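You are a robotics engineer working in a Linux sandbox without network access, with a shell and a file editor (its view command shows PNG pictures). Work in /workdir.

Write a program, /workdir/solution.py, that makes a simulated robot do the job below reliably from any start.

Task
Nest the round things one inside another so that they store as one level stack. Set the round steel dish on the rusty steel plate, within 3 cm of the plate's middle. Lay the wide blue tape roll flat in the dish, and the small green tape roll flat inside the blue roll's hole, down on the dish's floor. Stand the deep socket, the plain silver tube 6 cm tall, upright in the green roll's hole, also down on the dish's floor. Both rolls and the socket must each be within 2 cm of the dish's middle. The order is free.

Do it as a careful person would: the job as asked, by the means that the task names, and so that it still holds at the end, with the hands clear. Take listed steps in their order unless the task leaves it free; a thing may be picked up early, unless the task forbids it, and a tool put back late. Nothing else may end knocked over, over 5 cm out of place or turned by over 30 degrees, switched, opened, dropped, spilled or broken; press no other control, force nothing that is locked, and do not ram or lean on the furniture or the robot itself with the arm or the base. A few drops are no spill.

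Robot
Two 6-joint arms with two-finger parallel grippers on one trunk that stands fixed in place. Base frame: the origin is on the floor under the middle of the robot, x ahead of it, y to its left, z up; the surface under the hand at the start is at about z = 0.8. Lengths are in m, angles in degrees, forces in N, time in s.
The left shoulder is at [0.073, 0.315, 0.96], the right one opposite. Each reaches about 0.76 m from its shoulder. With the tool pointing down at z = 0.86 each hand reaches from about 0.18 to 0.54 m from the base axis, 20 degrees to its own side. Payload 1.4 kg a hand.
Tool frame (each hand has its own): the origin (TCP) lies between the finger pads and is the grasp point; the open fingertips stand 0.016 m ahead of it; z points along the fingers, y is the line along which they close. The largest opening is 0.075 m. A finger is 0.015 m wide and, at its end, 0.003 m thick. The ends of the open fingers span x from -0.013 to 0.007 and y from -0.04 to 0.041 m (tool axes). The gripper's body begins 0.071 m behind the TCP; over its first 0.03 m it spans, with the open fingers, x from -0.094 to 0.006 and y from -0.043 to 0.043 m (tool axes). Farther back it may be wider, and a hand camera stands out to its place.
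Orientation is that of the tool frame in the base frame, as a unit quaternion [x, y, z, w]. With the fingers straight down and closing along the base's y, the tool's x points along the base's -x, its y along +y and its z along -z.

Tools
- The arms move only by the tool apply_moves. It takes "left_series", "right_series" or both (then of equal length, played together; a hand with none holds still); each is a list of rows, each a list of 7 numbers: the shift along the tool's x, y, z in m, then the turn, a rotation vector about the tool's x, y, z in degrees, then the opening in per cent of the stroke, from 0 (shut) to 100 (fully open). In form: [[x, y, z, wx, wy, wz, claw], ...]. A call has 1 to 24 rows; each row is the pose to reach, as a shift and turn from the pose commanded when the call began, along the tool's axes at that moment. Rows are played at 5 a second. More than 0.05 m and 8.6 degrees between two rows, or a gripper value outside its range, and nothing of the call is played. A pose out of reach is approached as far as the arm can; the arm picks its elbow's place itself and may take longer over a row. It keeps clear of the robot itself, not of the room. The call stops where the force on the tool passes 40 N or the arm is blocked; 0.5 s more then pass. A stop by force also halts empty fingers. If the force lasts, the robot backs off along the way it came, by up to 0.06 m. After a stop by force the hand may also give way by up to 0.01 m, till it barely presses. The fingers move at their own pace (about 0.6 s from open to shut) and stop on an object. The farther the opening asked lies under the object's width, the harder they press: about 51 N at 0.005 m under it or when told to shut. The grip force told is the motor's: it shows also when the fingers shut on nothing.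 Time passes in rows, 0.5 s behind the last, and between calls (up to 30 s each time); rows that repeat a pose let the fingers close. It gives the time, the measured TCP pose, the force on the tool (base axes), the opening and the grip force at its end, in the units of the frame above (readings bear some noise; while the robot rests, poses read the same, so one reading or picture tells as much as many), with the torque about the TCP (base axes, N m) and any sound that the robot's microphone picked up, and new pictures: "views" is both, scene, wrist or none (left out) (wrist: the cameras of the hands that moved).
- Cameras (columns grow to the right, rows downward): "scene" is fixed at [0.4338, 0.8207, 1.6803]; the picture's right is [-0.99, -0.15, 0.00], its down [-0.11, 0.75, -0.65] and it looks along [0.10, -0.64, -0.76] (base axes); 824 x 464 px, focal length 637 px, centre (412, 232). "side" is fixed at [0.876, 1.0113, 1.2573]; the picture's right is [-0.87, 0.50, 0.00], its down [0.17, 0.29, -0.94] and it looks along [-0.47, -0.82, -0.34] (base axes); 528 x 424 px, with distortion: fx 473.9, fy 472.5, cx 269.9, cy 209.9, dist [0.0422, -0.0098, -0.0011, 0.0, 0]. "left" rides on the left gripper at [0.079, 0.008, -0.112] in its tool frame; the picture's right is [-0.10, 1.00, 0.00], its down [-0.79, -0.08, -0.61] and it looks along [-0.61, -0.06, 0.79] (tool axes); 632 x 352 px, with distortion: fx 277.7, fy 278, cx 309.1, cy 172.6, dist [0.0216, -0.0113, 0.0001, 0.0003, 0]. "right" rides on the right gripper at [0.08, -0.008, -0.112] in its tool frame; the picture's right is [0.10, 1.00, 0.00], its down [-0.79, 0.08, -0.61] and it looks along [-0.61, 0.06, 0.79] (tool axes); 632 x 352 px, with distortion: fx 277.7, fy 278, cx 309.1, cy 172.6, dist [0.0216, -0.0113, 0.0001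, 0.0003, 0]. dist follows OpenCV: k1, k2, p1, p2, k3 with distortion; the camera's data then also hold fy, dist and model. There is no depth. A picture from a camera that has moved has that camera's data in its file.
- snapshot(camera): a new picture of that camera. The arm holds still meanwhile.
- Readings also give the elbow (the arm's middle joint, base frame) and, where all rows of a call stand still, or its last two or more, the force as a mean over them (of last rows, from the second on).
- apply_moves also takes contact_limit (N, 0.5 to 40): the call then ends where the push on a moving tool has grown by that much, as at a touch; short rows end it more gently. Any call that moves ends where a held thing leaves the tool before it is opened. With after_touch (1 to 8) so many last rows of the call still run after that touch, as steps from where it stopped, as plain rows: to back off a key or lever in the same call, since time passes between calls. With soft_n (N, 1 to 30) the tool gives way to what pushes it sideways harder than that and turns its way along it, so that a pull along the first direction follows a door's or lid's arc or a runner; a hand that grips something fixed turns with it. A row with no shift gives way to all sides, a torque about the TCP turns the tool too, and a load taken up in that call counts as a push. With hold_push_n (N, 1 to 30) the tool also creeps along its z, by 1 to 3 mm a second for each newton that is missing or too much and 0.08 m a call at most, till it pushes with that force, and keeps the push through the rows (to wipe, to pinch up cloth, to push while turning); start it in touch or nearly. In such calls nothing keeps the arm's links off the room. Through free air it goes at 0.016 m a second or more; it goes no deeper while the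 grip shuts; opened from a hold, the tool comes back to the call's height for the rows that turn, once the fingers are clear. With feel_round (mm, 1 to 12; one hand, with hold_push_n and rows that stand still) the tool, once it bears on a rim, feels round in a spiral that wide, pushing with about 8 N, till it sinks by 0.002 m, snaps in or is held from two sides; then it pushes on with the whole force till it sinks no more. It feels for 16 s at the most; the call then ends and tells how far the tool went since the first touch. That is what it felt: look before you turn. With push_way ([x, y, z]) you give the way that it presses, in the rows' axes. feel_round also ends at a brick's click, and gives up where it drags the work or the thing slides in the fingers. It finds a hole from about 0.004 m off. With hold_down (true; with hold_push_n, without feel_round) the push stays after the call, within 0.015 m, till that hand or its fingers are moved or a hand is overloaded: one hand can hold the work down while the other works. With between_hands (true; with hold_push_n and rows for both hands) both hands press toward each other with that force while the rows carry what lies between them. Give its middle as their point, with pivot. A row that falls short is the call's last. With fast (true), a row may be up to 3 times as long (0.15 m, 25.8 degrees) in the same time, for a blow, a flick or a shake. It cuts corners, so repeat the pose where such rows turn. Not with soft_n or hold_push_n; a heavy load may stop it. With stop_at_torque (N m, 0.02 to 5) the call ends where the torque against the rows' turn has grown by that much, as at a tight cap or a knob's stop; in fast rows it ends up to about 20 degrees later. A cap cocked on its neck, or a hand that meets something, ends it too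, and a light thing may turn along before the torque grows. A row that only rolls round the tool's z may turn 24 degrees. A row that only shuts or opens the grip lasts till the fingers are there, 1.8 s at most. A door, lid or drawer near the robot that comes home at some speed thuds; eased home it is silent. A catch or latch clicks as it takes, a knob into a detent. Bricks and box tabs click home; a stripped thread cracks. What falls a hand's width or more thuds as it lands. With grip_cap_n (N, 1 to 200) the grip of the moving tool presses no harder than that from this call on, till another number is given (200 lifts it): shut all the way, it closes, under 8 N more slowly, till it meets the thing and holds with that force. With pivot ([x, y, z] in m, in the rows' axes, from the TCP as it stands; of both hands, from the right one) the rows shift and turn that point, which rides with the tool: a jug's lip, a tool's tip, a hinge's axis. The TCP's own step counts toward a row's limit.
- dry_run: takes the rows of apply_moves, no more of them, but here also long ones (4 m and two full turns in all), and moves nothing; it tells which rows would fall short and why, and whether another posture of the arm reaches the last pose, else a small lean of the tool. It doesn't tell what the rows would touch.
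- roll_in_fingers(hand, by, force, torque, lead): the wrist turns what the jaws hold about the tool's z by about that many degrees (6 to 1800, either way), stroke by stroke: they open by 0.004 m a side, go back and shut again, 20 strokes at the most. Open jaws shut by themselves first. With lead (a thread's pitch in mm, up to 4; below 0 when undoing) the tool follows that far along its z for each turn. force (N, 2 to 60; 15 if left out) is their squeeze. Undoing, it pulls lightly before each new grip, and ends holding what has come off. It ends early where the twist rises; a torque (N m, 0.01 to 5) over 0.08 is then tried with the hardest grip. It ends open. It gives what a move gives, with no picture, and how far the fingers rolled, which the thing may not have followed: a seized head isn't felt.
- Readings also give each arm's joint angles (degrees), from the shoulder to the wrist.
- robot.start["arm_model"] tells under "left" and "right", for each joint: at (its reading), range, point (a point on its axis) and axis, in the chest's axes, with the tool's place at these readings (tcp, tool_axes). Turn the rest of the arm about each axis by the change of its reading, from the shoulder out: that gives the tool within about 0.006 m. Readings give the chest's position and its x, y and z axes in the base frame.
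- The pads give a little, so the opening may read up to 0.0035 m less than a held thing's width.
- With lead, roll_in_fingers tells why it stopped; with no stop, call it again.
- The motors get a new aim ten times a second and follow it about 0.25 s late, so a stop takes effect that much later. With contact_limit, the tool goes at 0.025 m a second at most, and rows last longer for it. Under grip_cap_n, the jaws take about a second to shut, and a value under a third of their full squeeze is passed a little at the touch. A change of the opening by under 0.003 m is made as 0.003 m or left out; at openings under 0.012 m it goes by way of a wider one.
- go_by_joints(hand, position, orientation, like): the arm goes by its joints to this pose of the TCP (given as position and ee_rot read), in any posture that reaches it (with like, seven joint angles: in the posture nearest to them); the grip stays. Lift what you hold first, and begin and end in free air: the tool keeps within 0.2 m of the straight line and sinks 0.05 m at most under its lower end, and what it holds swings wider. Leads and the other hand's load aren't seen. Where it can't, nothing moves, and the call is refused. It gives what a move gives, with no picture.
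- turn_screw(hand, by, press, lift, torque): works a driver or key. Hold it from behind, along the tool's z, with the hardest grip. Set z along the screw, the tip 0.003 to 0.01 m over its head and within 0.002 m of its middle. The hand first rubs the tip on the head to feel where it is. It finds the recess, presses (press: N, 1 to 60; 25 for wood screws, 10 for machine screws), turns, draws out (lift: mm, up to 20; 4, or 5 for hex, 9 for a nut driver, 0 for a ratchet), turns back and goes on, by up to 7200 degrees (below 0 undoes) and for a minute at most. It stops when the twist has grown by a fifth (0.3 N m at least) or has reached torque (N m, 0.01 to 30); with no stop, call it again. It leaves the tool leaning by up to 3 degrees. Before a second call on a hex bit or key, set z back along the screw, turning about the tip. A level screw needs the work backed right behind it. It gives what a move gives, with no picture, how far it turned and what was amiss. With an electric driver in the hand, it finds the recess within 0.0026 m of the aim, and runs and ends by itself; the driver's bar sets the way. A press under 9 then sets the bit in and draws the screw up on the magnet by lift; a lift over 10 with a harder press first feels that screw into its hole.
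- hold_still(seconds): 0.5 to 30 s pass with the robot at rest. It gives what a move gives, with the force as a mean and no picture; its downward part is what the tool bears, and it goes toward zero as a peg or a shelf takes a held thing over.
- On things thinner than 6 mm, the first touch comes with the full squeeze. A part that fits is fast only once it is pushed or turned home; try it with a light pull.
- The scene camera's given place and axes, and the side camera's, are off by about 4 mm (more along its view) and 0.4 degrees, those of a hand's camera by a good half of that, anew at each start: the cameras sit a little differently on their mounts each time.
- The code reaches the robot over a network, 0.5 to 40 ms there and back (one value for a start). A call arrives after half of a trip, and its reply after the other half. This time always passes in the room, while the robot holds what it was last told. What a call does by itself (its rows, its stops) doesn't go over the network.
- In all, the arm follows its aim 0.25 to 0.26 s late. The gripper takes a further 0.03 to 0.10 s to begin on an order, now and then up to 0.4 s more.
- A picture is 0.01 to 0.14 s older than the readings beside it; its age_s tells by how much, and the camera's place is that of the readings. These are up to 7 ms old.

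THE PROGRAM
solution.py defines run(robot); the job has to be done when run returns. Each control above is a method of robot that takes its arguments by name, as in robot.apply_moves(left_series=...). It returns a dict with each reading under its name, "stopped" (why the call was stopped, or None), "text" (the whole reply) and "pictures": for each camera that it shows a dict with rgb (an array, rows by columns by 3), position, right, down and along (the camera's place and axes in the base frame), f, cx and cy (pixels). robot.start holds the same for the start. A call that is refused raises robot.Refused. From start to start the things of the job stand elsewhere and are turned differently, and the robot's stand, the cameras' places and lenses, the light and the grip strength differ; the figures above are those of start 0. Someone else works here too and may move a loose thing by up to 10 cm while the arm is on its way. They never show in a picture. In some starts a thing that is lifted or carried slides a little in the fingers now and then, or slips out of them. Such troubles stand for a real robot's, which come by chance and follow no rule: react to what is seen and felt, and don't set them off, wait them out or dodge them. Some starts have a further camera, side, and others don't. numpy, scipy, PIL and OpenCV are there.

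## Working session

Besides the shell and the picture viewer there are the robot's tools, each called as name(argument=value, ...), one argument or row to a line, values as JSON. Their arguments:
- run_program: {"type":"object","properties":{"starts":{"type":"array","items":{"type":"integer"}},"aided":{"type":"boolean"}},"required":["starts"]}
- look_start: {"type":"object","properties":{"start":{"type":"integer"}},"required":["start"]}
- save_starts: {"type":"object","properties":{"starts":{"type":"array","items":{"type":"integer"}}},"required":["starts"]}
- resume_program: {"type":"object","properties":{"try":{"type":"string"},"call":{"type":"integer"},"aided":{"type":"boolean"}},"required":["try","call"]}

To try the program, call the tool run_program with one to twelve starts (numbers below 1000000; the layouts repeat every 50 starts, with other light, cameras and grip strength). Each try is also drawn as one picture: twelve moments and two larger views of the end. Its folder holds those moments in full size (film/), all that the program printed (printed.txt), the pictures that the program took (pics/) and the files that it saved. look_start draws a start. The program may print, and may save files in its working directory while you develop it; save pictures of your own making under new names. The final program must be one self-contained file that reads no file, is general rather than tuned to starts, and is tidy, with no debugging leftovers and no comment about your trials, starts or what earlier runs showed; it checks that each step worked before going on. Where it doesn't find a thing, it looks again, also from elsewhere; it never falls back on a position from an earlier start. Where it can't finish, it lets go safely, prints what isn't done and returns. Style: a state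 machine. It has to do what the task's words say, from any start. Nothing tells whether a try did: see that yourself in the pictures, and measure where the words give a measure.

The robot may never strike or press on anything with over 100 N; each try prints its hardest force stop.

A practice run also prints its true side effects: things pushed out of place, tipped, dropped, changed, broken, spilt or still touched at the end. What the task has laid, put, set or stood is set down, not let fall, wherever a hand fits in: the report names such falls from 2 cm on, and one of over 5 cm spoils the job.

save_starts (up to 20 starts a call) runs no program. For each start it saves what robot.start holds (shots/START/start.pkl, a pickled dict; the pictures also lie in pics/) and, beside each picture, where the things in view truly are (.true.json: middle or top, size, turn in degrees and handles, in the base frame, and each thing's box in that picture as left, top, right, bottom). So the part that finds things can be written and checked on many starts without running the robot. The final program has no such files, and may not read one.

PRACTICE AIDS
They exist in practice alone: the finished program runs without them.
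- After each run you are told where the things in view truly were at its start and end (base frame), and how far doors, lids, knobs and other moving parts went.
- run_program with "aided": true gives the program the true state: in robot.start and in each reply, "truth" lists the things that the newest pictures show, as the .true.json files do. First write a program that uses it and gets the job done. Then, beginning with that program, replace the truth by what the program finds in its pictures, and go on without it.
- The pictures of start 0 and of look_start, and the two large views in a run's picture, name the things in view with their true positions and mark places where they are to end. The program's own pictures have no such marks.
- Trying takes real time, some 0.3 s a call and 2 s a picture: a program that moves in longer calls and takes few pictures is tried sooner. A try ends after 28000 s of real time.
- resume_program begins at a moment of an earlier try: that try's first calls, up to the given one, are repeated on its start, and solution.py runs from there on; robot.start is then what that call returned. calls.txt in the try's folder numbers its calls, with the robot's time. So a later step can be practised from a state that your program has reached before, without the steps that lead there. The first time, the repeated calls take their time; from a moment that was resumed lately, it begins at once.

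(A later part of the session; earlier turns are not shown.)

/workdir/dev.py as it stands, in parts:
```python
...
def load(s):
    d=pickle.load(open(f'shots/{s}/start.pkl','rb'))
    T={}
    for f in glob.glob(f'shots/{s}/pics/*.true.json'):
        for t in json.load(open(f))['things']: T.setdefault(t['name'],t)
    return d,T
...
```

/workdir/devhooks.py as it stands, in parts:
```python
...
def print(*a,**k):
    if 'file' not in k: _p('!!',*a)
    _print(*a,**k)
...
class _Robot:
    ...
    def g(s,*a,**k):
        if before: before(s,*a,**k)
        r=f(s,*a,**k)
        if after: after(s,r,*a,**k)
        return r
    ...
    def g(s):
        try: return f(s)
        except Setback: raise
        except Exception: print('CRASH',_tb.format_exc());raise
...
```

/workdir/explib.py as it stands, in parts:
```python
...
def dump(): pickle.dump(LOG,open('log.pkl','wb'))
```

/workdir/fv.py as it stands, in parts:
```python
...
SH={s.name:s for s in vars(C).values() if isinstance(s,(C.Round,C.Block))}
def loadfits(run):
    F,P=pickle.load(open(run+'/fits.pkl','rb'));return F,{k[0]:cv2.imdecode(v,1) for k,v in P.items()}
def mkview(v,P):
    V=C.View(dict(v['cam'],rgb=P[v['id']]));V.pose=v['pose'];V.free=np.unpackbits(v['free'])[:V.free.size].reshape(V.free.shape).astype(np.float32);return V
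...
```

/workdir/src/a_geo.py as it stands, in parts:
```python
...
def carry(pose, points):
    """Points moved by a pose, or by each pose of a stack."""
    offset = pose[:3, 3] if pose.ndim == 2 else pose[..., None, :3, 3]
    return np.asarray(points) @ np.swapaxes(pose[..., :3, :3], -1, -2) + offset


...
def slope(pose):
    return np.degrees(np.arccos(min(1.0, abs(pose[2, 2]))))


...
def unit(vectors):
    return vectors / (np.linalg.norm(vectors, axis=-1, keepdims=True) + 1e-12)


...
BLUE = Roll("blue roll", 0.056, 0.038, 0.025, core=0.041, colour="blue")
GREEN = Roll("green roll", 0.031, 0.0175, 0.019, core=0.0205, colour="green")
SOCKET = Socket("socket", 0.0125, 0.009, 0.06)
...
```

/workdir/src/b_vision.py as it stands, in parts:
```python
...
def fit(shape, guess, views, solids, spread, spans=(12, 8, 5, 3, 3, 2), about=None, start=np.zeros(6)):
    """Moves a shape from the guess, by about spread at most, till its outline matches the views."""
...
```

```bash
cd /workdir && cat src/c_arm.py
```

```text
# ---------------------------------------------------------------- the arms

LOWEST = np.array([-148, -88, 2, -88, 2, -118])
HIGHEST = np.array([173, 118, 175, 88, 178, 118])
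HOME = np.array([0, 26.8, 93.2, 59.7, 90, 0])            # the posture in which the tool's place reads true
FRICTION = np.array([20, 68, 45, 25, 22, 22]) / 100      # by which each joint trails its aim
DROOP = np.array([0, 0.3, 0, 0.5, 0, 0])                 # of each joint, with its link held out level
PLAY = 0.12                                              # of each joint, from one move to the next
ERROR_SPREAD = np.array([0.35, 0.25, 0.25, 2.5, 2, 2.5] + [0.001] * 3 + [0.25] * 3)
STROKE = 0.075
CAMERA = np.array([0.08, 0.0, -0.112])
UPPER_ARM = Round("upper arm", 0.043, 0.0, 0.314)


class Linkage:
    """The kinematics of one arm and the errors of its readings. All of it works on stacks."""

    def __init__(self, side):
        self.sign = 1 if side == "right" else -1
        self.base = np.array([0.06, -0.3 * self.sign, 0.96])
        self.mount = np.eye(4)    # the fingers' place as the camera sees it
        self.assume(np.zeros(12))

    def assume(self, errors):
        """Takes on the joints' offsets and the shift and turn of the hand."""
        self.bias, self.wrist = errors[:6], nudge(errors[6:])
        self.origin = shift(self.forward(HOME)[:3, 3] - self.forward(HOME + self.offsets(HOME))[:3, 3])

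    def offsets(self, joints):
        return self.bias + DROOP * np.sin(np.radians(np.cumsum(joints * [0, 1, 1, 1, 0, 0], -1)))

    def frames(self, joints):
        q = np.moveaxis(joints, -1, 0)
        return list(itertools.accumulate([
            shift(self.base) @ turn("z", self.sign * q[0]),
            shift(0.02, 0, 0) @ turn("y", q[1]),
            shift(0, 0, 0.264) @ turn("y", q[2]),
            shift(-0.06, 0, 0.245) @ turn("y", q[3]),
            shift(0, 0, 0.0738) @ turn("x", self.sign * (q[4] - 90)),
            turn("z", self.sign * q[5]) @ shift(0.0438, 0, 0.1667)], np.matmul))

    def forward(self, joints):
        return self.frames(joints)[-1]

    def backward(self, poses):
        """The joints at which poses are read; the elbow is straight where they are out of reach."""
        x, y, z = np.moveaxis((poses @ shift(-0.0438, 0, -0.1667))[..., :3, 3] - self.base, -1, 0)
        heading = np.arctan2(y, x)
        axes = turn("z", -np.degrees(heading)) @ poses
        pitch = np.arctan2(axes[..., 0, 2], axes[..., 2, 2]) % (2 * np.pi)
        yaw = np.arcsin(np.clip(-axes[..., 1, 2], -1, 1))
        roll = np.arctan2(axes[..., 1, 0], axes[..., 1, 1])
        out, up = np.hypot(x, y) - 0.02 - 0.0738 * np.sin(pitch), z - 0.0738 * np.cos(pitch)
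        upper, lower = 0.264, np.hypot(0.245, 0.06)
        bend = np.arccos(np.clip((out ** 2 + up ** 2 - upper ** 2 - lower ** 2) / (2 * upper * lower), -1, 1))
        shoulder = np.arctan2(out, up) - np.arctan2(lower * np.sin(bend), upper + lower * np.cos(bend))
        elbow = bend + np.arctan2(0.06, 0.245)
        return np.degrees(np.stack([self.sign * heading, shoulder, elbow, pitch - shoulder - elbow,
                                    np.pi / 2 + self.sign * yaw, self.sign * roll], -1))

    def tool_at(self, joints):
        return self.origin @ self.forward(joints + self.offsets(joints)) @ self.wrist

    def joints_for(self, tools):
        joints = self.backward(inverse(self.origin) @ tools @ inverse(self.wrist))
        return joints - self.offsets(joints)

    def correction(self, joints, play=0.0):
        """The motion that takes the camera from where it is read to where it is."""
        return self.tool_at(joints + play) @ inverse(self.forward(joints) @ self.mount)

    def heading(self, point):
        return np.degrees(np.arctan2(point[1] - self.base[1], point[0] - self.base[0]))

    @staticmethod
    def strain(joints):
        """The cost of a posture: infinite at the joints' limits and with the elbow straight."""
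        room = np.minimum(np.minimum(joints - LOWEST, HIGHEST - joints).min(-1), (joints[..., 2] - 18) / 2)
        cost = ((joints[..., 4] - 90) / 35) ** 2 + (joints[..., 5] / 80) ** 2 + 12 / np.maximum(room, 1)
        return np.where(room > 3, cost, np.inf)

    def calibrate(self, postures, eyes, matches):
        """Finds the errors with which all views agree on the places of marks on the bench."""
        which = np.vstack([np.tile(key, (len(pairs), 1)) for key, pairs in matches.items()])
        rays = np.vstack(list(matches.values())) - eyes[which]
        spread = 0.003 * np.linalg.norm(rays, axis=-1).mean(1, keepdims=True)
        undo = inverse(self.correction(postures))

        def gaps(state):
            self.assume(state[:12] * ERROR_SPREAD)
            moves = self.correction(postures, PLAY * state[12:].reshape(-1, 6)) @ undo
            eye = carry(moves, eyes[:, None])[which, 0]
            ray = (moves[which, :3, :3] @ rays[..., None])[..., 0]
            spots = eye + ray * (TABLE - eye[..., 2:]) / ray[..., 2:]
            return ((spots[:, 0, :2] - spots[:, 1, :2]) / spread).ravel()

        state = np.zeros(12 + postures.size)
        for scale in (60, 20, 8, 4, 3):
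            offsets = gaps(state)
            slopes = np.array([(offsets - gaps(state + delta)) * 1e3 for delta in 1e-3 * np.eye(len(state))]).T
            state += refine(slopes, offsets, state, (scale, scale))
        self.assume(state[:12] * ERROR_SPREAD)


class Arm(Linkage):
    """An arm on the robot. It leads each joint by its friction and learns the sag under a load."""

    def __init__(self, robot, side):
        super().__init__(side)
        self.robot, self.side = robot, side
        self.read(robot.start)
        self.aim = self.joints
        self.sag = np.zeros(6)
        self.opening = self.width
        self.load = None    # the held shape and its pose in the tool frame

    def read(self, reply):
        self.width = reply[self.side + "_width"]
        joints = np.delete(np.array(reply[self.side + "_joint angles"], float), 2)
        places = self.forward(joints + np.vstack([np.zeros(6), 0.1 * np.eye(6)]))[:, :3, 3]
        slopes = (places[1:] - places[0]).T / 0.1
        miss = reply[self.side + "_position"] - places[0]
        self.joints = joints + slopes.T @ np.linalg.solve(slopes @ slopes.T + 1e-6 * np.eye(3), miss)

    @property
    def tool(self):
        return self.tool_at(self.joints)

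    def held(self):
        return [(self.load[0], self.tool @ self.load[1])] if self.load else []

    def picture(self):
        return self.robot.snapshot(camera=self.side)["pictures"][self.side]

    def view(self, picture=None, joints=None):
        """The corrected view of the hand's camera: a new one, or that of an earlier picture."""
        if picture is None:
            picture, joints = self.picture(), self.joints
        view = View(picture, self.correction(joints))
        view.mask_hand(self.tool_at(joints), self.width)
        return view

    def find_fingers(self, pictures):
        """Measures where the fingers stand before the camera, from pictures with different backgrounds."""
        mean = np.mean([picture["rgb"] for picture in pictures], axis=0)
        view = View(dict(pictures[-1], rgb=mean), inverse(self.forward(self.joints)))
        found = fit(Fingers(self.width), np.eye(4), [view], [], np.diag([0.002] * 3 + [0.2] * 3), (16, 12, 8, 5, 3, 2))
        if found.share > 0.5:
            self.mount = found.pose

    def gaps(self, joints, solids, opening=None):
        """The gap from the hand to the upper arm, and from the hand, its load and the forearm to each solid."""
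        def gap(shape, pose, centres, radii):
            return (shape.distance(carry(inverse(pose), centres)) - radii).min(-1)

        balls = Fingers(self.opening if opening is None else opening).balls()
        if self.load:
            balls = np.vstack([balls, np.pad(carry(self.load[1], self.load[0].skin()), ((0, 0), (0, 1)))])
        _, shoulder, elbow, wrist, yoke, _ = self.frames(joints)
        hand = carry(self.tool_at(joints), balls[:, :3]), balls[:, 3]
        motor = carry(yoke, [[-0.062, 0, -0.008]])
        forearm = np.concatenate([np.linspace(elbow[..., :3, 3], wrist[..., :3, 3], 5, axis=-2), motor], -2), 0.055
        return np.array([gap(UPPER_ARM, shoulder @ shift(0, 0, -0.05), *hand),
                         *(np.minimum(gap(*solid, *hand), gap(*solid, *forearm)) for solid in solids)])

    def clearance(self, joints, solids, opening=None):
        return self.gaps(joints, solids, opening).min(0)

    def play(self, aims):
        moves = inverse(self.forward(self.aim)) @ self.forward(np.array(aims))
        turns = Rotation.from_matrix(moves[:, :3, :3]).as_rotvec(degrees=True)
        rows = np.c_[moves[:, :3, 3], turns, np.full(len(moves), np.clip(100 * self.opening / STROKE, 0, 100))]
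        reply = self.robot.apply_moves(**{self.side + "_series": rows.tolist()})
        self.read(reply)
        self.aim = aims[-1]
        if reply["stopped"]:
            self.aim = self.joints
            raise Setback(f"the {self.side} arm stopped: {reply['stopped']}", 1 if self.load else KNOCK)

    def anchor(self):
        """Gives the arm an absolute aim where it stands, so that the relative rows start from a known pose."""
        pose = self.forward(self.joints)
        reply = self.robot.go_by_joints(hand=self.side, position=pose[:3, 3].tolist(),
                                        orientation=Rotation.from_matrix(pose[:3, :3]).as_quat().tolist(),
                                        like=np.insert(self.joints, 2, 0).tolist())
        self.aim, self.sag = self.joints, np.zeros(6)
        self.read(reply)

    def grip(self, opening):
        self.opening = opening
        self.play([self.aim] * 3)

    def relax(self):
        """Aims at where the arm stands, so that it does not spring when the fingers open."""
        self.sag = np.zeros(6)
        self.play([(self.aim + self.joints) / 2, self.joints, self.joints])

    def follow(self, postures, step=0.03, free=True):
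        """Goes through postures, easing in and out. In free air it learns the sag from where it ends."""
        corners = np.vstack([self.joints, postures])
        path = np.vstack([np.linspace(a, b, 8, endpoint=False) for a, b in zip(corners, corners[1:])] + [corners[-1]])
        places = self.forward(path)[:, :3, 3]
        turned = np.diff(np.c_[path[:, 0], path[:, 1:4].sum(1), path[:, 4:]], axis=0)
        strides = np.maximum(np.linalg.norm(np.diff(places, axis=0), axis=1), np.abs(np.diff(path[:, 2])) / 300)
        rows = np.r_[0, np.cumsum(np.maximum(strides / step, np.linalg.norm(turned, axis=1) / 5) + 1e-9)]
        calls = int(np.ceil(1.5 * rows[-1] / 22))
        for call in range(calls):
            time = np.linspace(0, 1, int(np.ceil(1.5 * rows[-1] / calls)) + 2)[1:]
            marks = (call + time * time * (3 - 2 * time)) * rows[-1] / calls
            goals = np.array([np.interp(marks, rows, column) for column in path.T]).T
            aims, last, way, lead = [], self.joints, np.zeros(6), self.aim - self.joints
            for goal in [*goals, goals[-1]]:
                moving = np.abs(goal - last) > np.where(way == np.sign(goal - last), 0, 0.15)
                way, last = np.where(moving, np.sign(goal - last), way), np.where(moving, goal, last)
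                earlier, lead = lead, np.where(way != 0, self.sag + FRICTION * way, lead)
                aims.append(last + (earlier + lead) / 2)
            self.play(aims)
            if np.abs(last - self.joints).max() > 7:
                self.anchor()
                raise Setback(f"the {self.side} arm is held back", KNOCK)
            if free:
                miss = (way != 0) * (last - self.joints)
                scatter = np.clip(miss, -0.6, 0.6)
                self.sag = np.clip(self.sag + 0.25 * scatter + 0.7 * (miss - scatter), -3, 3)

    def miss(self, tool, weights=(1, 1, 1)):
        return np.linalg.norm((self.tool[:3, 3] - tool[:3, 3]) * weights)

    def glide(self, tool, step=0.012, free=True):
        """Takes the tool along a straight line."""
        start = self.tool
        way = difference(tool, start)
        postures = self.joints_for(np.array([nudge(way * part, start[:3, 3]) @ start for part in (0.25, 0.5, 0.75, 1)]))
        self.follow(np.clip(postures, LOWEST + [1, 1, 15, 1, 1, 1], HIGHEST - 1), step, free)

    def settle(self, tool, within=0.0015, weights=(1, 1, 0.5)):
        """Repeats a move till it ends near enough. The joints stick and slip, so less is asked each time."""
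        best, stalls = np.inf, 0
        for slack in (1, 1, 1.2, 1.5, 1.8, 2.1, 2.4, 2.7):
            miss = self.miss(tool, weights)
            if miss < within * slack:
                return
            best, stalls = min(best, miss), stalls + (miss > max(0.015, 0.85 * best))
            if stalls == 2:
                raise Setback(f"the {self.side} hand is blocked")
            self.glide(tool)

    def rise(self, height):
        """Lifts the tool, and draws it in as far as the elbow needs to stay bent."""
        inward = unit((self.base - self.tool[:3, 3]) * LEVEL)
        tools = shift(height * UP + np.linspace(0, 0.04, 9)[:, None] * inward) @ self.tool
        tool = tools[np.minimum(self.joints_for(tools)[:, 2], 35).argmax()]
        self.glide(tool)
        self.settle(tool, 0.01, (1, 1, 1))

    def travel(self, goal, solids):
        """Goes to a posture by the shortest clear way, lifted and drawn in as need be; tells whether there is one."""
        ends = np.array([self.joints, goal])
        tools = self.tool_at(ends)
        inward = unit((self.base - tools[:, :3, 3]) * LEVEL)
        least = self.gaps(ends, solids)[:, None] - 0.004
        routes = [(0.0, ends)]
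        levels = tools[:, 2, 3].min() + np.array([0, 0.02, 0.04, 0.07, 0.11, 0.16, 0.22, 0.3])
        for level, pulls in itertools.product(levels, itertools.product((0, 0.05, 0.1, 0.17, 0.25), repeat=2)):
            steps = inward * np.array(pulls)[:, None] + np.maximum(level - tools[:, 2:3, 3], 0) * UP
            vias = np.clip(self.joints_for(shift(steps) @ tools), LOWEST + 4, HIGHEST - 4)
            if (vias[:, 2] > 22).all() and (np.abs(vias[:, 0] - ends[:, 0]) < 25).all():
                detour = np.linalg.norm(steps * [1, 1, 2], axis=1).sum() + 0.01
                routes.append((detour, np.vstack([ends[0], vias, goal])))
        for _, route in sorted(routes, key=lambda entry: entry[0]):
            path = np.vstack([np.linspace(a, b, 2 + int(np.abs(b - a).max() / 1.5)) for a, b in zip(route, route[1:])])
            beyond = np.linalg.norm(self.tool_at(path)[:, None, :3, 3] - tools[:, :3, 3], axis=-1)
            if (self.gaps(path, solids) > np.minimum((least + 0.1 * beyond).min(-1), 0.015)).all():
                self.follow(route[1:], 0.022 if self.load else 0.03)
                return True
        return False
```

```bash
cd /workdir && cat devhooks.py | head -150; grep -h "!!" runs/0{21,23,25,26,29,30}_start*/log.txt | sed -e 's/^\[[^]]*\] //' | cut -c1-70 | sort | uniq -c | sort -rn
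```

```text
# ======== dev hooks
import time as _time, pickle as _pk, traceback as _tb
np.set_printoptions(precision=1,suppress=True,linewidth=200)
_T0=_time.time();_S={'t':0,'n':0,'pic':0,'truth':{}};_FITS=[]
_NAMES={'steel plate':PLATE,'steel parts dish':DISH,'masking tape':BLUE,'insulating tape':GREEN,'deep socket':SOCKET}
_LOG=open('log.txt','w')
def _p(*a): print(f"[{_S['n']} t{_S['t']:.0f} r{_time.time()-_T0:.0f}]",*a,flush=True,file=_LOG)
_print=print
def print(*a,**k):
    if 'file' not in k: _p('!!',*a)
    _print(*a,**k)
def _truth(d):
    for t in d.get('truth') or []:
        if t['name'] in _NAMES:
            k=_NAMES[t['name']];o=_S['truth'].get(k);_S['truth'][k]=t;j=_S.get('job')
            if o and j and not (j.arm.load and j.thing is k) and (np.linalg.norm(np.subtract(o['centre'],t['centre']))>.02 or abs(o['tilt']-t['tilt'])>15): _p('MOVED',k.name,np.array(o['centre'])*1000,np.array(t['centre'])*1000,'yaw',o['yaw'],t['yaw'],'tilt',t['tilt'])
class _Robot:
    def __init__(s,r): s.r=r;s.start=r.start;s.Refused=r.Refused;_truth(r.start)
    def __getattr__(s,k):
        def call(**kw):
            d=getattr(s.r,k)(**kw);_S['n']+=1;_S['t']=d.get('t',_S['t']);_truth(d)
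            for p in (d.get('pictures') or {}).values(): p['id']=_S['n']
            if d.get('stopped'): _p('STOP',d['stopped'])
            return d
        return call
def _wrap(cls,name,after=None,before=None):
    f=getattr(cls,name)
    def g(s,*a,**k):
        if before: before(s,*a,**k)
        r=f(s,*a,**k)
        if after: after(s,r,*a,**k)
        return r
    setattr(cls,name,g)
for _st in State:
    if _st is not State.END: _wrap(Job,_st.name.lower(),before=lambda s,n=_st.name:_p('==',n,s.thing.name if s.thing else ''))
def _tilt(T): return round(float(np.degrees(np.arccos(np.clip(-T[2,2],-1,1)))))
def _plan(s,r):
    t=s.transfer
    if t: _p('plan',t.arm.side,'cost %.1f'%t.cost,'tilt',_tilt(t.grasp.tool),'spot',None if t.spot is None else t.spot[:2,3]*1000,'q',t.arm.joints_for(s.scene.poses[s.thing]@t.pick@t.grasp.tool))
_wrap(Job,'plan',_plan)
_wrap(Job,'calibrate',lambda s,r,arm,m:_p('cal',arm.side,'views',len(r),'bias',arm.bias,'mount',difference(arm.mount,np.eye(4))[:3]*1000,'edge %.0f'%(s.scene.edge*1000)))
def _gl(s,r,tool,*a,**k):
    if VERBOSE: _p('  glide',s.side,tool[:3,3]*1000,'err',difference(s.tool,tool)*np.r_[[1000]*3,[1]*3],'sag',s.sag)
_wrap(Arm,'glide',_gl)
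_wrap(Arm,'settle',lambda s,r,tool,*a:_p('  settled',tool[:3,3]*1000,'err',difference(s.tool,tool)*np.r_[[1000]*3,[1]*3]))
_wrap(Arm,'grip',lambda s,r,o:_p('  grip',o,'width',s.width))
_wrap(Arm,'travel',lambda s,r,g,*a:_p('  travel',s.side,s.tool[:3,3]*1000,'tilt',_tilt(s.tool),'dq',s.joints-g))
_fit=fit
_fitw=fit_widely
def fit(*a,**k):
    r=_fit(*a,**k)
    return r if _S.get('wide') else _note(r,'fit',*a)
_fitr=fit_resting
def fit_resting(*a):
    _S['wide']=1;r=_fitr(*a);_S['wide']=0
    return _note(r,'fit',*a,RESTING)
def fit_widely(*a):
    _S['wide']=1;r=_fitw(*a);_S['wide']=0
    return _note(r,'wide',*a)
def _note(r,kind,shape,guess,view,solids,spread,*a):
    if isinstance(shape,Fingers) or shape is CARTON: return r
    views=view if isinstance(view,list) else [view];kind='seat' if spread is SEATED else 'hand' if kind=='fit' and spread is not RESTING else kind
    c=carry(r.pose,[0,0,shape.height/2]);t=_S['truth'].get(shape);pid=[v.picture.get('id',0) for v in views]
    _p('    '+kind,shape.name,pid,'at',r.pose[:3,3]*1000,'slope %.1f share %.2f shown %.2f'%(slope(r.pose),r.share,r.shown),'moved',(r.pose[:3,3]-guess[:3,3])*1000,*(('TRUE err',(c-t['centre'])*1000,t['tilt']) if t else ()))
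    _FITS.append(dict(kind=kind,args=a,name=shape.name,guess=guess,spread=spread,pose=r.pose,share=r.share,shown=r.shown,truth=t,solids=[(s.name,p) for s,p in solids],
        views=[dict(id=v.picture.get('id',0),pose=v.pose,free=np.packbits(v.free>0),cam={k:x for k,x in v.picture.items() if k!='rgb'}) for v in views]))
    for v in views: _PICS.setdefault((v.picture.get('id',0),v.picture['rgb'].shape),v.picture['rgb'])
    return r
_wrap(Job,'survey',lambda s,r:_p('furniture',{k.name:v[:2,3]*1000 for k,v in s.scene.furniture.items()}))
_wrap(Job,'check',lambda s,r:_p('nested',[k.name for k in ORDER if k in s.nested]))
_wrap(Job,'run',before=lambda s:_S.update(job=s))
_fc,_fp=find_carton,find_pail
def find_carton(v,p):
    r=_fc(v,p);_p('carton',difference(r,np.eye(4))[[0,1,5]]*[1e3,1e3,1]);_PICS.setdefault((v[0].picture.get('id',0),v[0].picture['rgb'].shape),v[0].picture['rgb']);return r
def find_pail(*a):
    r=_fp(*a);_p('pail',r[:2,3]*1e3);return r
_PLAY=[];_CAL=[]
_wrap(Arm,'play',lambda s,r,aims:_PLAY[-1].update(q1=s.joints),lambda s,aims:_PLAY.append(dict(side=s.side,q0=s.joints,a0=s.aim,aims=np.array(aims),sag=s.sag,load=s.load and s.load[0].name,n=_S['n'])))
_wrap(Arm,'view',lambda s,r,picture=None,joints=None:(_CAL.append((s.side,r.picture['id'],s.joints if joints is None else joints,s.width,{k:x for k,x in r.picture.items() if k!='rgb'},dict(_S['truth']))),_PICS.setdefault((r.picture['id'],r.picture['rgb'].shape),r.picture['rgb'])))
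_PICS={};NOSIDE=True;VERBOSE=False
_run=run
def _loud(name):
    f=getattr(Job,name)
    def g(s):
        try: return f(s)
        except Setback: raise
        except Exception: print('CRASH',_tb.format_exc());raise
    setattr(Job,name,g)
for _st in State:
    if _st is not State.END: _loud(_st.name.lower())
def run(robot):
    if int(robot.start['pictures']['scene']['f']*1000)%3 or NOSIDE: robot.start['pictures'].pop('side',None);_p('!! NOSIDE')
    try: _run(_Robot(robot))
    except Exception: print(_tb.format_exc())
    _pk.dump((_PLAY,[(*c[:5],{k.name:v for k,v in c[5].items()}) for c in _CAL]),open('play.pkl','wb'))
    _LOG.close();_pk.dump((_FITS,{k:cv2.imencode('.png',v)[1] for k,v in _PICS.items()}),open('fits.pkl','wb'))
     66 !! All four things are nested on the plate.
     55 !! NOSIDE
      7 !! grasp: the left arm stopped: stopped in row 8 (left hand): the held
      4 !! plan: the left arm is held back
      4 !! grasp: the left arm stopped: stopped in row 7 (left hand): the held
      3 !! grasp: the left arm stopped: stopped in row 6 (left hand): the held
      3 !! grasp: the fingers do not get round the green roll
      2 !! plan: the left arm stopped: stopped in row 15 (left hand): the arm 
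      2 !! place: the steel dish cannot be set down as it is held
      2 !! place: the socket does not go down level
      2 !! check: the left arm stopped: stopped in row 18 (left hand): the arm
      2 !! Not in place: socket
      1 !! survey: the right hand sees too little of the bench
      1 !! recover: the left arm is held back
      1 !! plan: the left arm stopped: stopped in row 21 (left hand): the arm 
      1 !! place: the right arm stopped: stopped in row 7 (right hand): the he
      1 !! place: the right arm stopped: stopped in row 13 (right hand): the h
      1 !! place: the left arm stopped: stopped in row 6 (left hand): the held
      1 !! place: the left arm stopped: stopped in row 13 (left hand): the hel
      1 !! grasp: the right arm stopped: stopped in row 8 (right hand): the he
      1 !! grasp: the right arm stopped: stopped in row 7 (right hand): the he
      1 !! grasp: the right arm stopped: stopped in row 6 (right hand): the he
      1 !! grasp: the left hand is blocked
      1 !! grasp: the left arm stopped: stopped in row 9 (left hand): the held
      1 !! grasp: the left arm stopped: stopped in row 6 (left hand): the forc
      1 !! grasp: the left arm stopped: stopped in row 5 (left hand): the held
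      1 !! grasp: the fingers closed to 0.0 m, not on the socket
      1 !! drag: the left arm is held back
      1 !! check: the left arm stopped: stopped in row 9 (left hand): the forc
      1 !! check: the left arm stopped: stopped in row 23 (left hand): the arm
      1 !! check: the left arm is held back
```

```bash
cd /workdir && cat fv.py; ls runs/030_start429 | head; du -sh runs; df -h . | tail -1
```

```text
"""fv.py run id,id,... : draw logged fits on their pictures"""
from dev import *
import core as C,sys
SH={s.name:s for s in vars(C).values() if isinstance(s,(C.Round,C.Block))}
def loadfits(run):
    F,P=pickle.load(open(run+'/fits.pkl','rb'));return F,{k[0]:cv2.imdecode(v,1) for k,v in P.items()}
def mkview(v,P):
    V=C.View(dict(v['cam'],rgb=P[v['id']]));V.pose=v['pose'];V.free=np.unpackbits(v['free'])[:V.free.size].reshape(V.free.shape).astype(np.float32);return V
def draw(im,V,sh,pose,col,sc,sol=()):
    for e in sh.outline(C.carry(C.inverse(pose),V.eye)):
        if not len(e.points): continue
        p=C.carry(pose,e.points);k=V.sees(p,sol)&V.sees(p,[(sh,pose)],-.001)
        for u in V.project(p[k]): cv2.circle(im,tuple((((u+.5)*sc-.5)*16).astype(int)),14,col,-1,cv2.LINE_AA,4)
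def base(V,sc): return cv2.resize(np.ascontiguousarray((255*(V.picture['rgb'][...,::-1]/255.)**.8).astype(np.uint8)),None,fx=sc,fy=sc,interpolation=cv2.INTER_CUBIC)
if __name__=='__main__':
    run=glob.glob(f'runs/{sys.argv[1]}*')[0] if not os.path.isdir('runs/'+sys.argv[1]) else 'runs/'+sys.argv[1]
    F,P=loadfits(run);ids=[int(x) for x in sys.argv[2].split(',')];sc=float(sys.argv[3]) if len(sys.argv)>3 else 1.25;ims=[]
    for i in ids:
        im=None
        for f in F:
            for v in f['views']:
                if v['id']!=i: continue
                V=mkview(v,P);im=base(V,sc) if im is None else im
                draw(im,V,SH[f['name']],f['pose'],(0,255,0) if f['share']>.7 else (0,0,255),sc,[(SH[n],p) for n,p in f['solids']])
        ims.append(im if im is not None else np.zeros((9,9,3),np.uint8))
    mont(ims,'v/a.png',2,1,ids)
calls.txt
film
film.png
fits.pkl
log.txt
pics
play.pkl
printed.txt
solution.py
6.2G	runs
/dev/vda        252G  8.3G   73G  11% /
```

```bash
cd /workdir && cat > seat.py <<'EOF'
from fv import *
rows=[]
def one(run):
    F,P=loadfits(run);out=[]
    for i,f in enumerate(F):
        if f['kind']!='seat' or not f['truth']: continue
        pid=f['views'][0]['id']
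        hand=[g for g in F[max(0,i-6):i] if g['views'][0]['id']==pid and g['kind'] in('hand','wide') and g['truth'] and g['name'] in (C.SOCKET.name,C.BLUE.name,C.GREEN.name) and g['name']!=f['name']]
        sh=SH[f['name']];V=mkview(f['views'][0],P);sol=[(SH[n],p) for n,p in f['solids']]
        ref=np.zeros(3)
        if hand:
            h=max(hand,key=lambda g:g['share']);ref=C.carry(h['pose'],[0,0,SH[h['name']].height/2])-h['truth']['centre']
        res=[]
        for name,fn in M.items():
            r=fn(sh,f['guess'],V,sol);e=C.carry(r.pose,[0,0,sh.height/2])-f['truth']['centre']
            res.append([*(e-ref)*1000,r.share,r.shown,e[2]*1000])
        out.append((run,pid,f['name'],h['name'] if hand else '',np.array(res)))
    return out
def S(z): return lambda sh,g,V,sol:C.fit(sh,g,[V],sol,np.diag([0.004,0.004,z,0.5,0.5,5]))
def along(z):
    def f(sh,g,V,sol):
        a=C.fit(sh,g,[V],sol,C.SEATED)
        way=C.unit(V.eye-a.pose[:3,3]);sp=np.diag([0.002,0.002,0,0.5,0.5,5]);sp[:3,2]=way*z
        return C.fit(sh,a.pose,[V],sol,sp,(5,3,3,2))
    return f
M={'.7':S(.0007),'2':S(.002),'al2':along(.002),'al4':along(.004)}
if __name__=='__main__':
    R=[]
    for run in sorted(sum((glob.glob(f'runs/{r}_start*') for r in sys.argv[2:]),[])):
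        if os.path.exists(run+'/fits.pkl'): R+=one(run)
    pickle.dump(R,open(sys.argv[1],'wb'))
EOF
nproc; (timeout 500 python seat.py s1.pkl 030 &  timeout 500 python seat.py s2.pkl 029 & timeout 500 python seat.py s3.pkl 026 & timeout 500 python seat.py s4.pkl 025 & wait)
cat > seat2.py <<'EOF'
import pickle,numpy as np,glob
np.set_printoptions(precision=2,suppress=True,linewidth=200)
R=sum((pickle.load(open(f,'rb')) for f in glob.glob('s[1-4].pkl')),[])
for key in sorted({(r[2],r[3]) for r in R}):
    A=np.array([r[4] for r in R if (r[2],r[3])==key]);ok=(A[:,:,3].max(1)>.6)&(A[:,0,4]>.18)&(np.hypot(A[:,0,0],A[:,0,1])<15);A=A[ok]
    print(key,len(A),'of',len(ok))
    for m in range(A.shape[1]):
        e=np.hypot(A[:,m,0],A[:,m,1]);print('  ',m,'xy',np.percentile(e,[50,90,97,100]),'z',np.percentile(abs(A[:,m,5]),[50,90,100]),'share',np.percentile(A[:,m,3],[0,3,10,50]))
EOF
python seat2.py
```

```text
2
('blue roll', '') 191 of 191
   0 xy [ 2.84  6.2   7.84 10.73] z [2.07 3.14 4.4 ] share [0.42 0.44 0.62 0.92]
   1 xy [2.57 4.7  5.17 6.21] z [3.13 5.37 6.79] share [0.77 0.82 0.85 0.93]
   2 xy [2.63 4.74 5.15 6.26] z [2.96 5.08 6.59] share [0.77 0.82 0.86 0.93]
   3 xy [2.64 4.58 5.16 6.17] z [3.03 5.55 7.3 ] share [0.77 0.82 0.86 0.93]
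('blue roll', 'socket') 97 of 97
   0 xy [0.91 2.72 3.32 3.64] z [1.91 2.75 3.25] share [0.45 0.48 0.52 0.98]
   1 xy [0.82 1.51 1.76 2.2 ] z [2.55 5.17 5.76] share [0.91 0.93 0.94 0.98]
   2 xy [0.85 1.57 1.81 2.16] z [2.54 4.83 5.49] share [0.91 0.94 0.94 0.98]
   3 xy [0.85 1.51 1.72 2.15] z [2.55 5.37 6.06] share [0.91 0.94 0.94 0.98]
('green roll', '') 241 of 241
   0 xy [2.81 6.22 7.86 9.98] z [1.77 2.87 3.66] share [0.64 0.72 0.76 0.94]
   1 xy [2.63 4.71 5.79 6.79] z [2.8  4.2  5.86] share [0.8  0.87 0.89 0.97]
   2 xy [2.63 5.22 5.79 7.74] z [2.72 3.84 5.28] share [0.8  0.87 0.89 0.97]
   3 xy [2.58 4.57 5.62 6.06] z [2.99 5.53 7.41] share [0.8  0.87 0.89 0.97]
('green roll', 'blue roll') 85 of 95
   0 xy [0.91 1.7  3.25 5.16] z [1.53 2.73 4.68] share [0.72 0.94 0.99 1.  ]
   1 xy [0.99 1.8  2.5  3.5 ] z [1.52 2.55 4.82] share [0.92 0.96 0.99 1.  ]
   2 xy [1.03 1.88 2.6  3.48] z [1.5  2.58 4.72] share [0.92 0.96 1.   1.  ]
   3 xy [1.12 2.11 2.34 3.37] z [1.34 2.31 6.14] share [0.92 0.96 0.99 1.  ]
('green roll', 'socket') 97 of 97
   0 xy [1.15 3.44 4.04 4.12] z [1.57 2.33 3.02] share [0.58 0.61 0.67 0.97]
   1 xy [0.91 1.74 2.25 2.69] z [2.42 4.04 5.14] share [0.89 0.91 0.94 1.  ]
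   2 xy [0.91 1.9  2.43 2.7 ] z [2.42 3.64 4.55] share [0.89 0.91 0.93 1.  ]
   3 xy [0.84 1.56 1.75 2.5 ] z [2.57 5.3  6.23] share [0.89 0.91 0.93 1.  ]
('socket', '') 48 of 48
   0 xy [1.79 4.35 6.52 7.1 ] z [1.45 2.17 2.58] share [0.71 0.71 0.81 0.89]
   1 xy [1.81 3.55 5.43 5.58] z [2.52 3.31 3.94] share [0.79 0.82 0.86 0.9 ]
   2 xy [1.77 3.96 5.77 6.01] z [2.39 3.12 3.87] share [0.76 0.77 0.85 0.91]
   3 xy [1.84 3.64 4.11 5.06] z [3.46 4.47 5.82] share [0.79 0.84 0.87 0.92]
```

```bash
cd /workdir && sed -i "s/^M=.*/M={'2':S(.002),'3':S(.003),'4':S(.004),'al4':along(.004)}/" seat.py && (timeout 560 python seat.py s1.pkl 030 &  timeout 560 python seat.py s2.pkl 029 & timeout 560 python seat.py s3.pkl 026 & timeout 560 python seat.py s4.pkl 025 & wait); python seat2.py
```

```text
('blue roll', '') 191 of 191
   0 xy [2.57 4.7  5.17 6.21] z [3.13 5.37 6.79] share [0.77 0.82 0.85 0.93]
   1 xy [2.56 4.61 5.14 6.17] z [3.19 5.59 7.15] share [0.77 0.82 0.85 0.93]
   2 xy [2.55 4.65 5.09 6.16] z [3.25 5.8  7.35] share [0.77 0.82 0.85 0.93]
   3 xy [2.64 4.58 5.16 6.17] z [3.03 5.55 7.3 ] share [0.77 0.82 0.86 0.93]
('blue roll', 'socket') 97 of 97
   0 xy [0.82 1.51 1.76 2.2 ] z [2.55 5.17 5.76] share [0.91 0.93 0.94 0.98]
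   1 xy [0.81 1.49 1.71 2.2 ] z [2.57 5.39 6.05] share [0.91 0.93 0.94 0.98]
   2 xy [0.81 1.49 1.68 2.2 ] z [2.58 5.46 6.15] share [0.91 0.93 0.94 0.98]
   3 xy [0.85 1.51 1.72 2.15] z [2.55 5.37 6.06] share [0.91 0.94 0.94 0.98]
('green roll', '') 241 of 241
   0 xy [2.63 4.71 5.79 6.79] z [2.8  4.2  5.86] share [0.8  0.87 0.89 0.97]
   1 xy [2.55 4.51 5.63 6.14] z [2.97 5.29 7.21] share [0.8  0.87 0.89 0.97]
   2 xy [2.54 4.59 5.64 6.05] z [3.02 5.67 7.64] share [0.8  0.87 0.89 0.97]
   3 xy [2.58 4.57 5.62 6.06] z [2.99 5.53 7.41] share [0.8  0.87 0.89 0.97]
('green roll', 'blue roll') 85 of 95
   0 xy [0.99 1.8  2.5  3.5 ] z [1.52 2.55 4.82] share [0.92 0.96 0.99 1.  ]
   1 xy [1.04 1.8  2.24 3.64] z [1.48 2.38 5.92] share [0.9  0.96 0.99 1.  ]
   2 xy [0.99 1.87 2.2  3.81] z [1.48 2.37 6.24] share [0.9  0.96 0.99 1.  ]
   3 xy [1.12 2.11 2.34 3.37] z [1.34 2.31 6.14] share [0.92 0.96 0.99 1.  ]
('green roll', 'socket') 97 of 97
   0 xy [0.91 1.74 2.25 2.69] z [2.42 4.04 5.14] share [0.89 0.91 0.94 1.  ]
   1 xy [0.85 1.61 1.81 2.55] z [2.52 5.01 5.87] share [0.89 0.92 0.94 1.  ]
   2 xy [0.85 1.56 1.74 2.51] z [2.57 5.33 6.28] share [0.89 0.92 0.93 1.  ]
   3 xy [0.84 1.56 1.75 2.5 ] z [2.57 5.3  6.23] share [0.89 0.91 0.93 1.  ]
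('socket', '') 48 of 48
   0 xy [1.81 3.55 5.43 5.58] z [2.52 3.31 3.94] share [0.79 0.82 0.86 0.9 ]
   1 xy [1.79 3.53 4.46 4.89] z [3.29 4.1  5.02] share [0.81 0.84 0.87 0.91]
   2 xy [1.83 3.6  3.9  5.02] z [3.59 4.67 5.76] share [0.79 0.84 0.86 0.92]
   3 xy [1.84 3.64 4.11 5.06] z [3.46 4.47 5.82] share [0.79 0.84 0.87 0.92]
```

```bash
cd /workdir && cat > dz.py <<'EOF'
from fv import *
def one(run):
    F,P=loadfits(run);out=[];done=set()
    for i,f in enumerate(F):
        if f['kind']!='fit' or not f['truth'] or f['share']<.55 or f['shown']<.18: continue
        pid=f['views'][0]['id'];sh=SH[f['name']]
        if (pid,f['name']) in done or f['views'][0]['free'].size>632*352/8+8 or sh is C.PLATE and i%3: continue
        if np.linalg.norm(C.carry(f['pose'],[0,0,sh.height/2])-f['truth']['centre'])>.011 or f['truth']['tilt']>5: continue
        done.add((pid,f['name']))
        V=mkview(f['views'][0],P);sol=[(SH[n],p) for n,p in f['solids']]
        slid=C.fit(sh,f['guess'],[V],sol,C.SLIDING,(12,8,5))
        res=[]
        for z,spans in M:
            r=C.fit(sh,slid.pose,[V],sol,np.diag([.03,.03,z,.8,.8,10]),spans);e=C.carry(r.pose,[0,0,sh.height/2])-f['truth']['centre']
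            res.append([*e*1000,r.share,r.shown,C.slope(r.pose)])
        out.append((run,pid,f['name'],'',np.array(res)))
    return out
M=[(.002,(3,3,2)),(.003,(3,3,2)),(.003,(5,3,3,2)),(.003,(6,5,4,3,2))]
if __name__=='__main__':
    R=[]
    for run in sorted(sum((glob.glob(f'runs/{r}_start*') for r in sys.argv[2:]),[])):
        if os.path.exists(run+'/fits.pkl'): R+=one(run)
    pickle.dump(R,open(sys.argv[1],'wb'))
EOF
(timeout 560 python dz.py d1.pkl 030 025 &  timeout 560 python dz.py d2.pkl 029 026 & wait)
cat > dz2.py <<'EOF'
import pickle,numpy as np,glob
np.set_printoptions(precision=2,suppress=True,linewidth=200)
R=sum((pickle.load(open(f,'rb')) for f in glob.glob('d[1-4].pkl')),[])
for key in sorted({r[2] for r in R}):
    A=np.array([r[4] for r in R if r[2]==key])
    print(key,len(A))
    for m in range(A.shape[1]):
        e=np.hypot(A[:,m,0],A[:,m,1]);print('  ',m,'xy',np.percentile(e,[50,90,97,100]),'z',np.percentile(A[:,m,2],[0,10,50,90,100]),'share',np.percentile(A[:,m,3],[0,3,10,50]),'slope',np.percentile(A[:,m,5],[90,100]))
EOF
python dz2.py
```

```text
blue roll 135
   0 xy [1.84 3.86 4.68 9.5 ] z [-0.54  0.01  0.88  4.92  6.41] share [0.56 0.85 0.93 1.  ] slope [0.91 1.65]
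   1 xy [1.85 3.86 4.61 5.33] z [-0.58 -0.01  0.89  5.29  6.91] share [0.69 0.85 0.93 1.  ] slope [0.87 1.65]
   2 xy [1.84 3.86 4.59 4.9 ] z [-0.56 -0.    0.91  5.28  6.97] share [0.83 0.89 0.93 1.  ] slope [0.87 1.66]
   3 xy [1.85 3.86 4.59 4.91] z [-0.57 -0.01  0.91  5.31  6.94] share [0.83 0.89 0.93 1.  ] slope [0.87 1.66]
green roll 176
   0 xy [2.41 4.8  6.85 9.97] z [-2.42 -1.22 -0.39  0.47  5.88] share [0.58 0.92 0.94 0.96] slope [0.22 1.81]
   1 xy [2.49 4.79 6.39 9.98] z [-2.51 -1.48 -0.47  0.46  7.13] share [0.58 0.92 0.94 0.96] slope [0.22 1.78]
   2 xy [2.48 4.8  6.4  9.98] z [-2.48 -1.45 -0.45  0.46  7.12] share [0.58 0.92 0.94 0.96] slope [0.23 1.8 ]
   3 xy [2.5  4.8  6.39 9.98] z [-2.49 -1.47 -0.47  0.46  7.15] share [0.58 0.92 0.94 0.96] slope [0.23 1.81]
rusty plate 91
   0 xy [4.   5.97 6.86 8.09] z [-1.85 -0.59  0.    1.43  3.84] share [0.73 0.81 0.89 1.  ] slope [0.66 1.57]
   1 xy [3.9  5.99 6.86 8.09] z [-2.12 -0.76  0.    2.02  4.25] share [0.73 0.81 0.9  1.  ] slope [0.65 1.65]
   2 xy [3.91 6.   6.84 8.1 ] z [-2.13 -0.8   0.    2.    4.26] share [0.75 0.81 0.92 1.  ] slope [0.66 1.85]
   3 xy [3.99 6.01 6.85 8.09] z [-2.13 -0.8   0.    2.04  4.26] share [0.79 0.81 0.91 1.  ] slope [0.77 1.84]
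socket 158
   0 xy [1.9  4.05 5.01 7.71] z [-1.38 -0.51  0.11  0.8   2.2 ] share [0.62 0.75 0.79 0.87] slope [0.49 0.66]
   1 xy [1.93 3.81 4.99 7.74] z [-1.64 -0.71  0.15  1.49  4.43] share [0.64 0.74 0.79 0.87] slope [0.49 0.64]
   2 xy [1.94 3.72 4.96 7.73] z [-1.69 -0.67  0.18  1.49  4.61] share [0.7  0.76 0.79 0.88] slope [0.48 0.62]
   3 xy [1.94 3.74 4.98 7.72] z [-1.69 -0.72  0.17  1.51  4.57] share [0.69 0.76 0.79 0.88] slope [0.48 0.62]
steel dish 661
   0 xy [2.58 4.5  5.57 9.65] z [-2.88 -0.27  0.87  1.97  4.13] share [0.64 0.75 0.82 0.95] slope [0.74 1.31]
   1 xy [2.57 4.51 5.74 8.97] z [-3.46 -0.32  0.95  2.12  4.67] share [0.64 0.75 0.82 0.95] slope [0.72 1.34]
   2 xy [2.55 4.49 5.52 9.18] z [-3.78 -0.36  1.07  2.49  4.68] share [0.6  0.78 0.85 0.96] slope [0.78 1.87]
   3 xy [2.54 4.41 5.49 8.91] z [-3.88 -0.43  1.12  2.59  4.73] share [0.62 0.8  0.87 0.96] slope [0.82 1.41]
```

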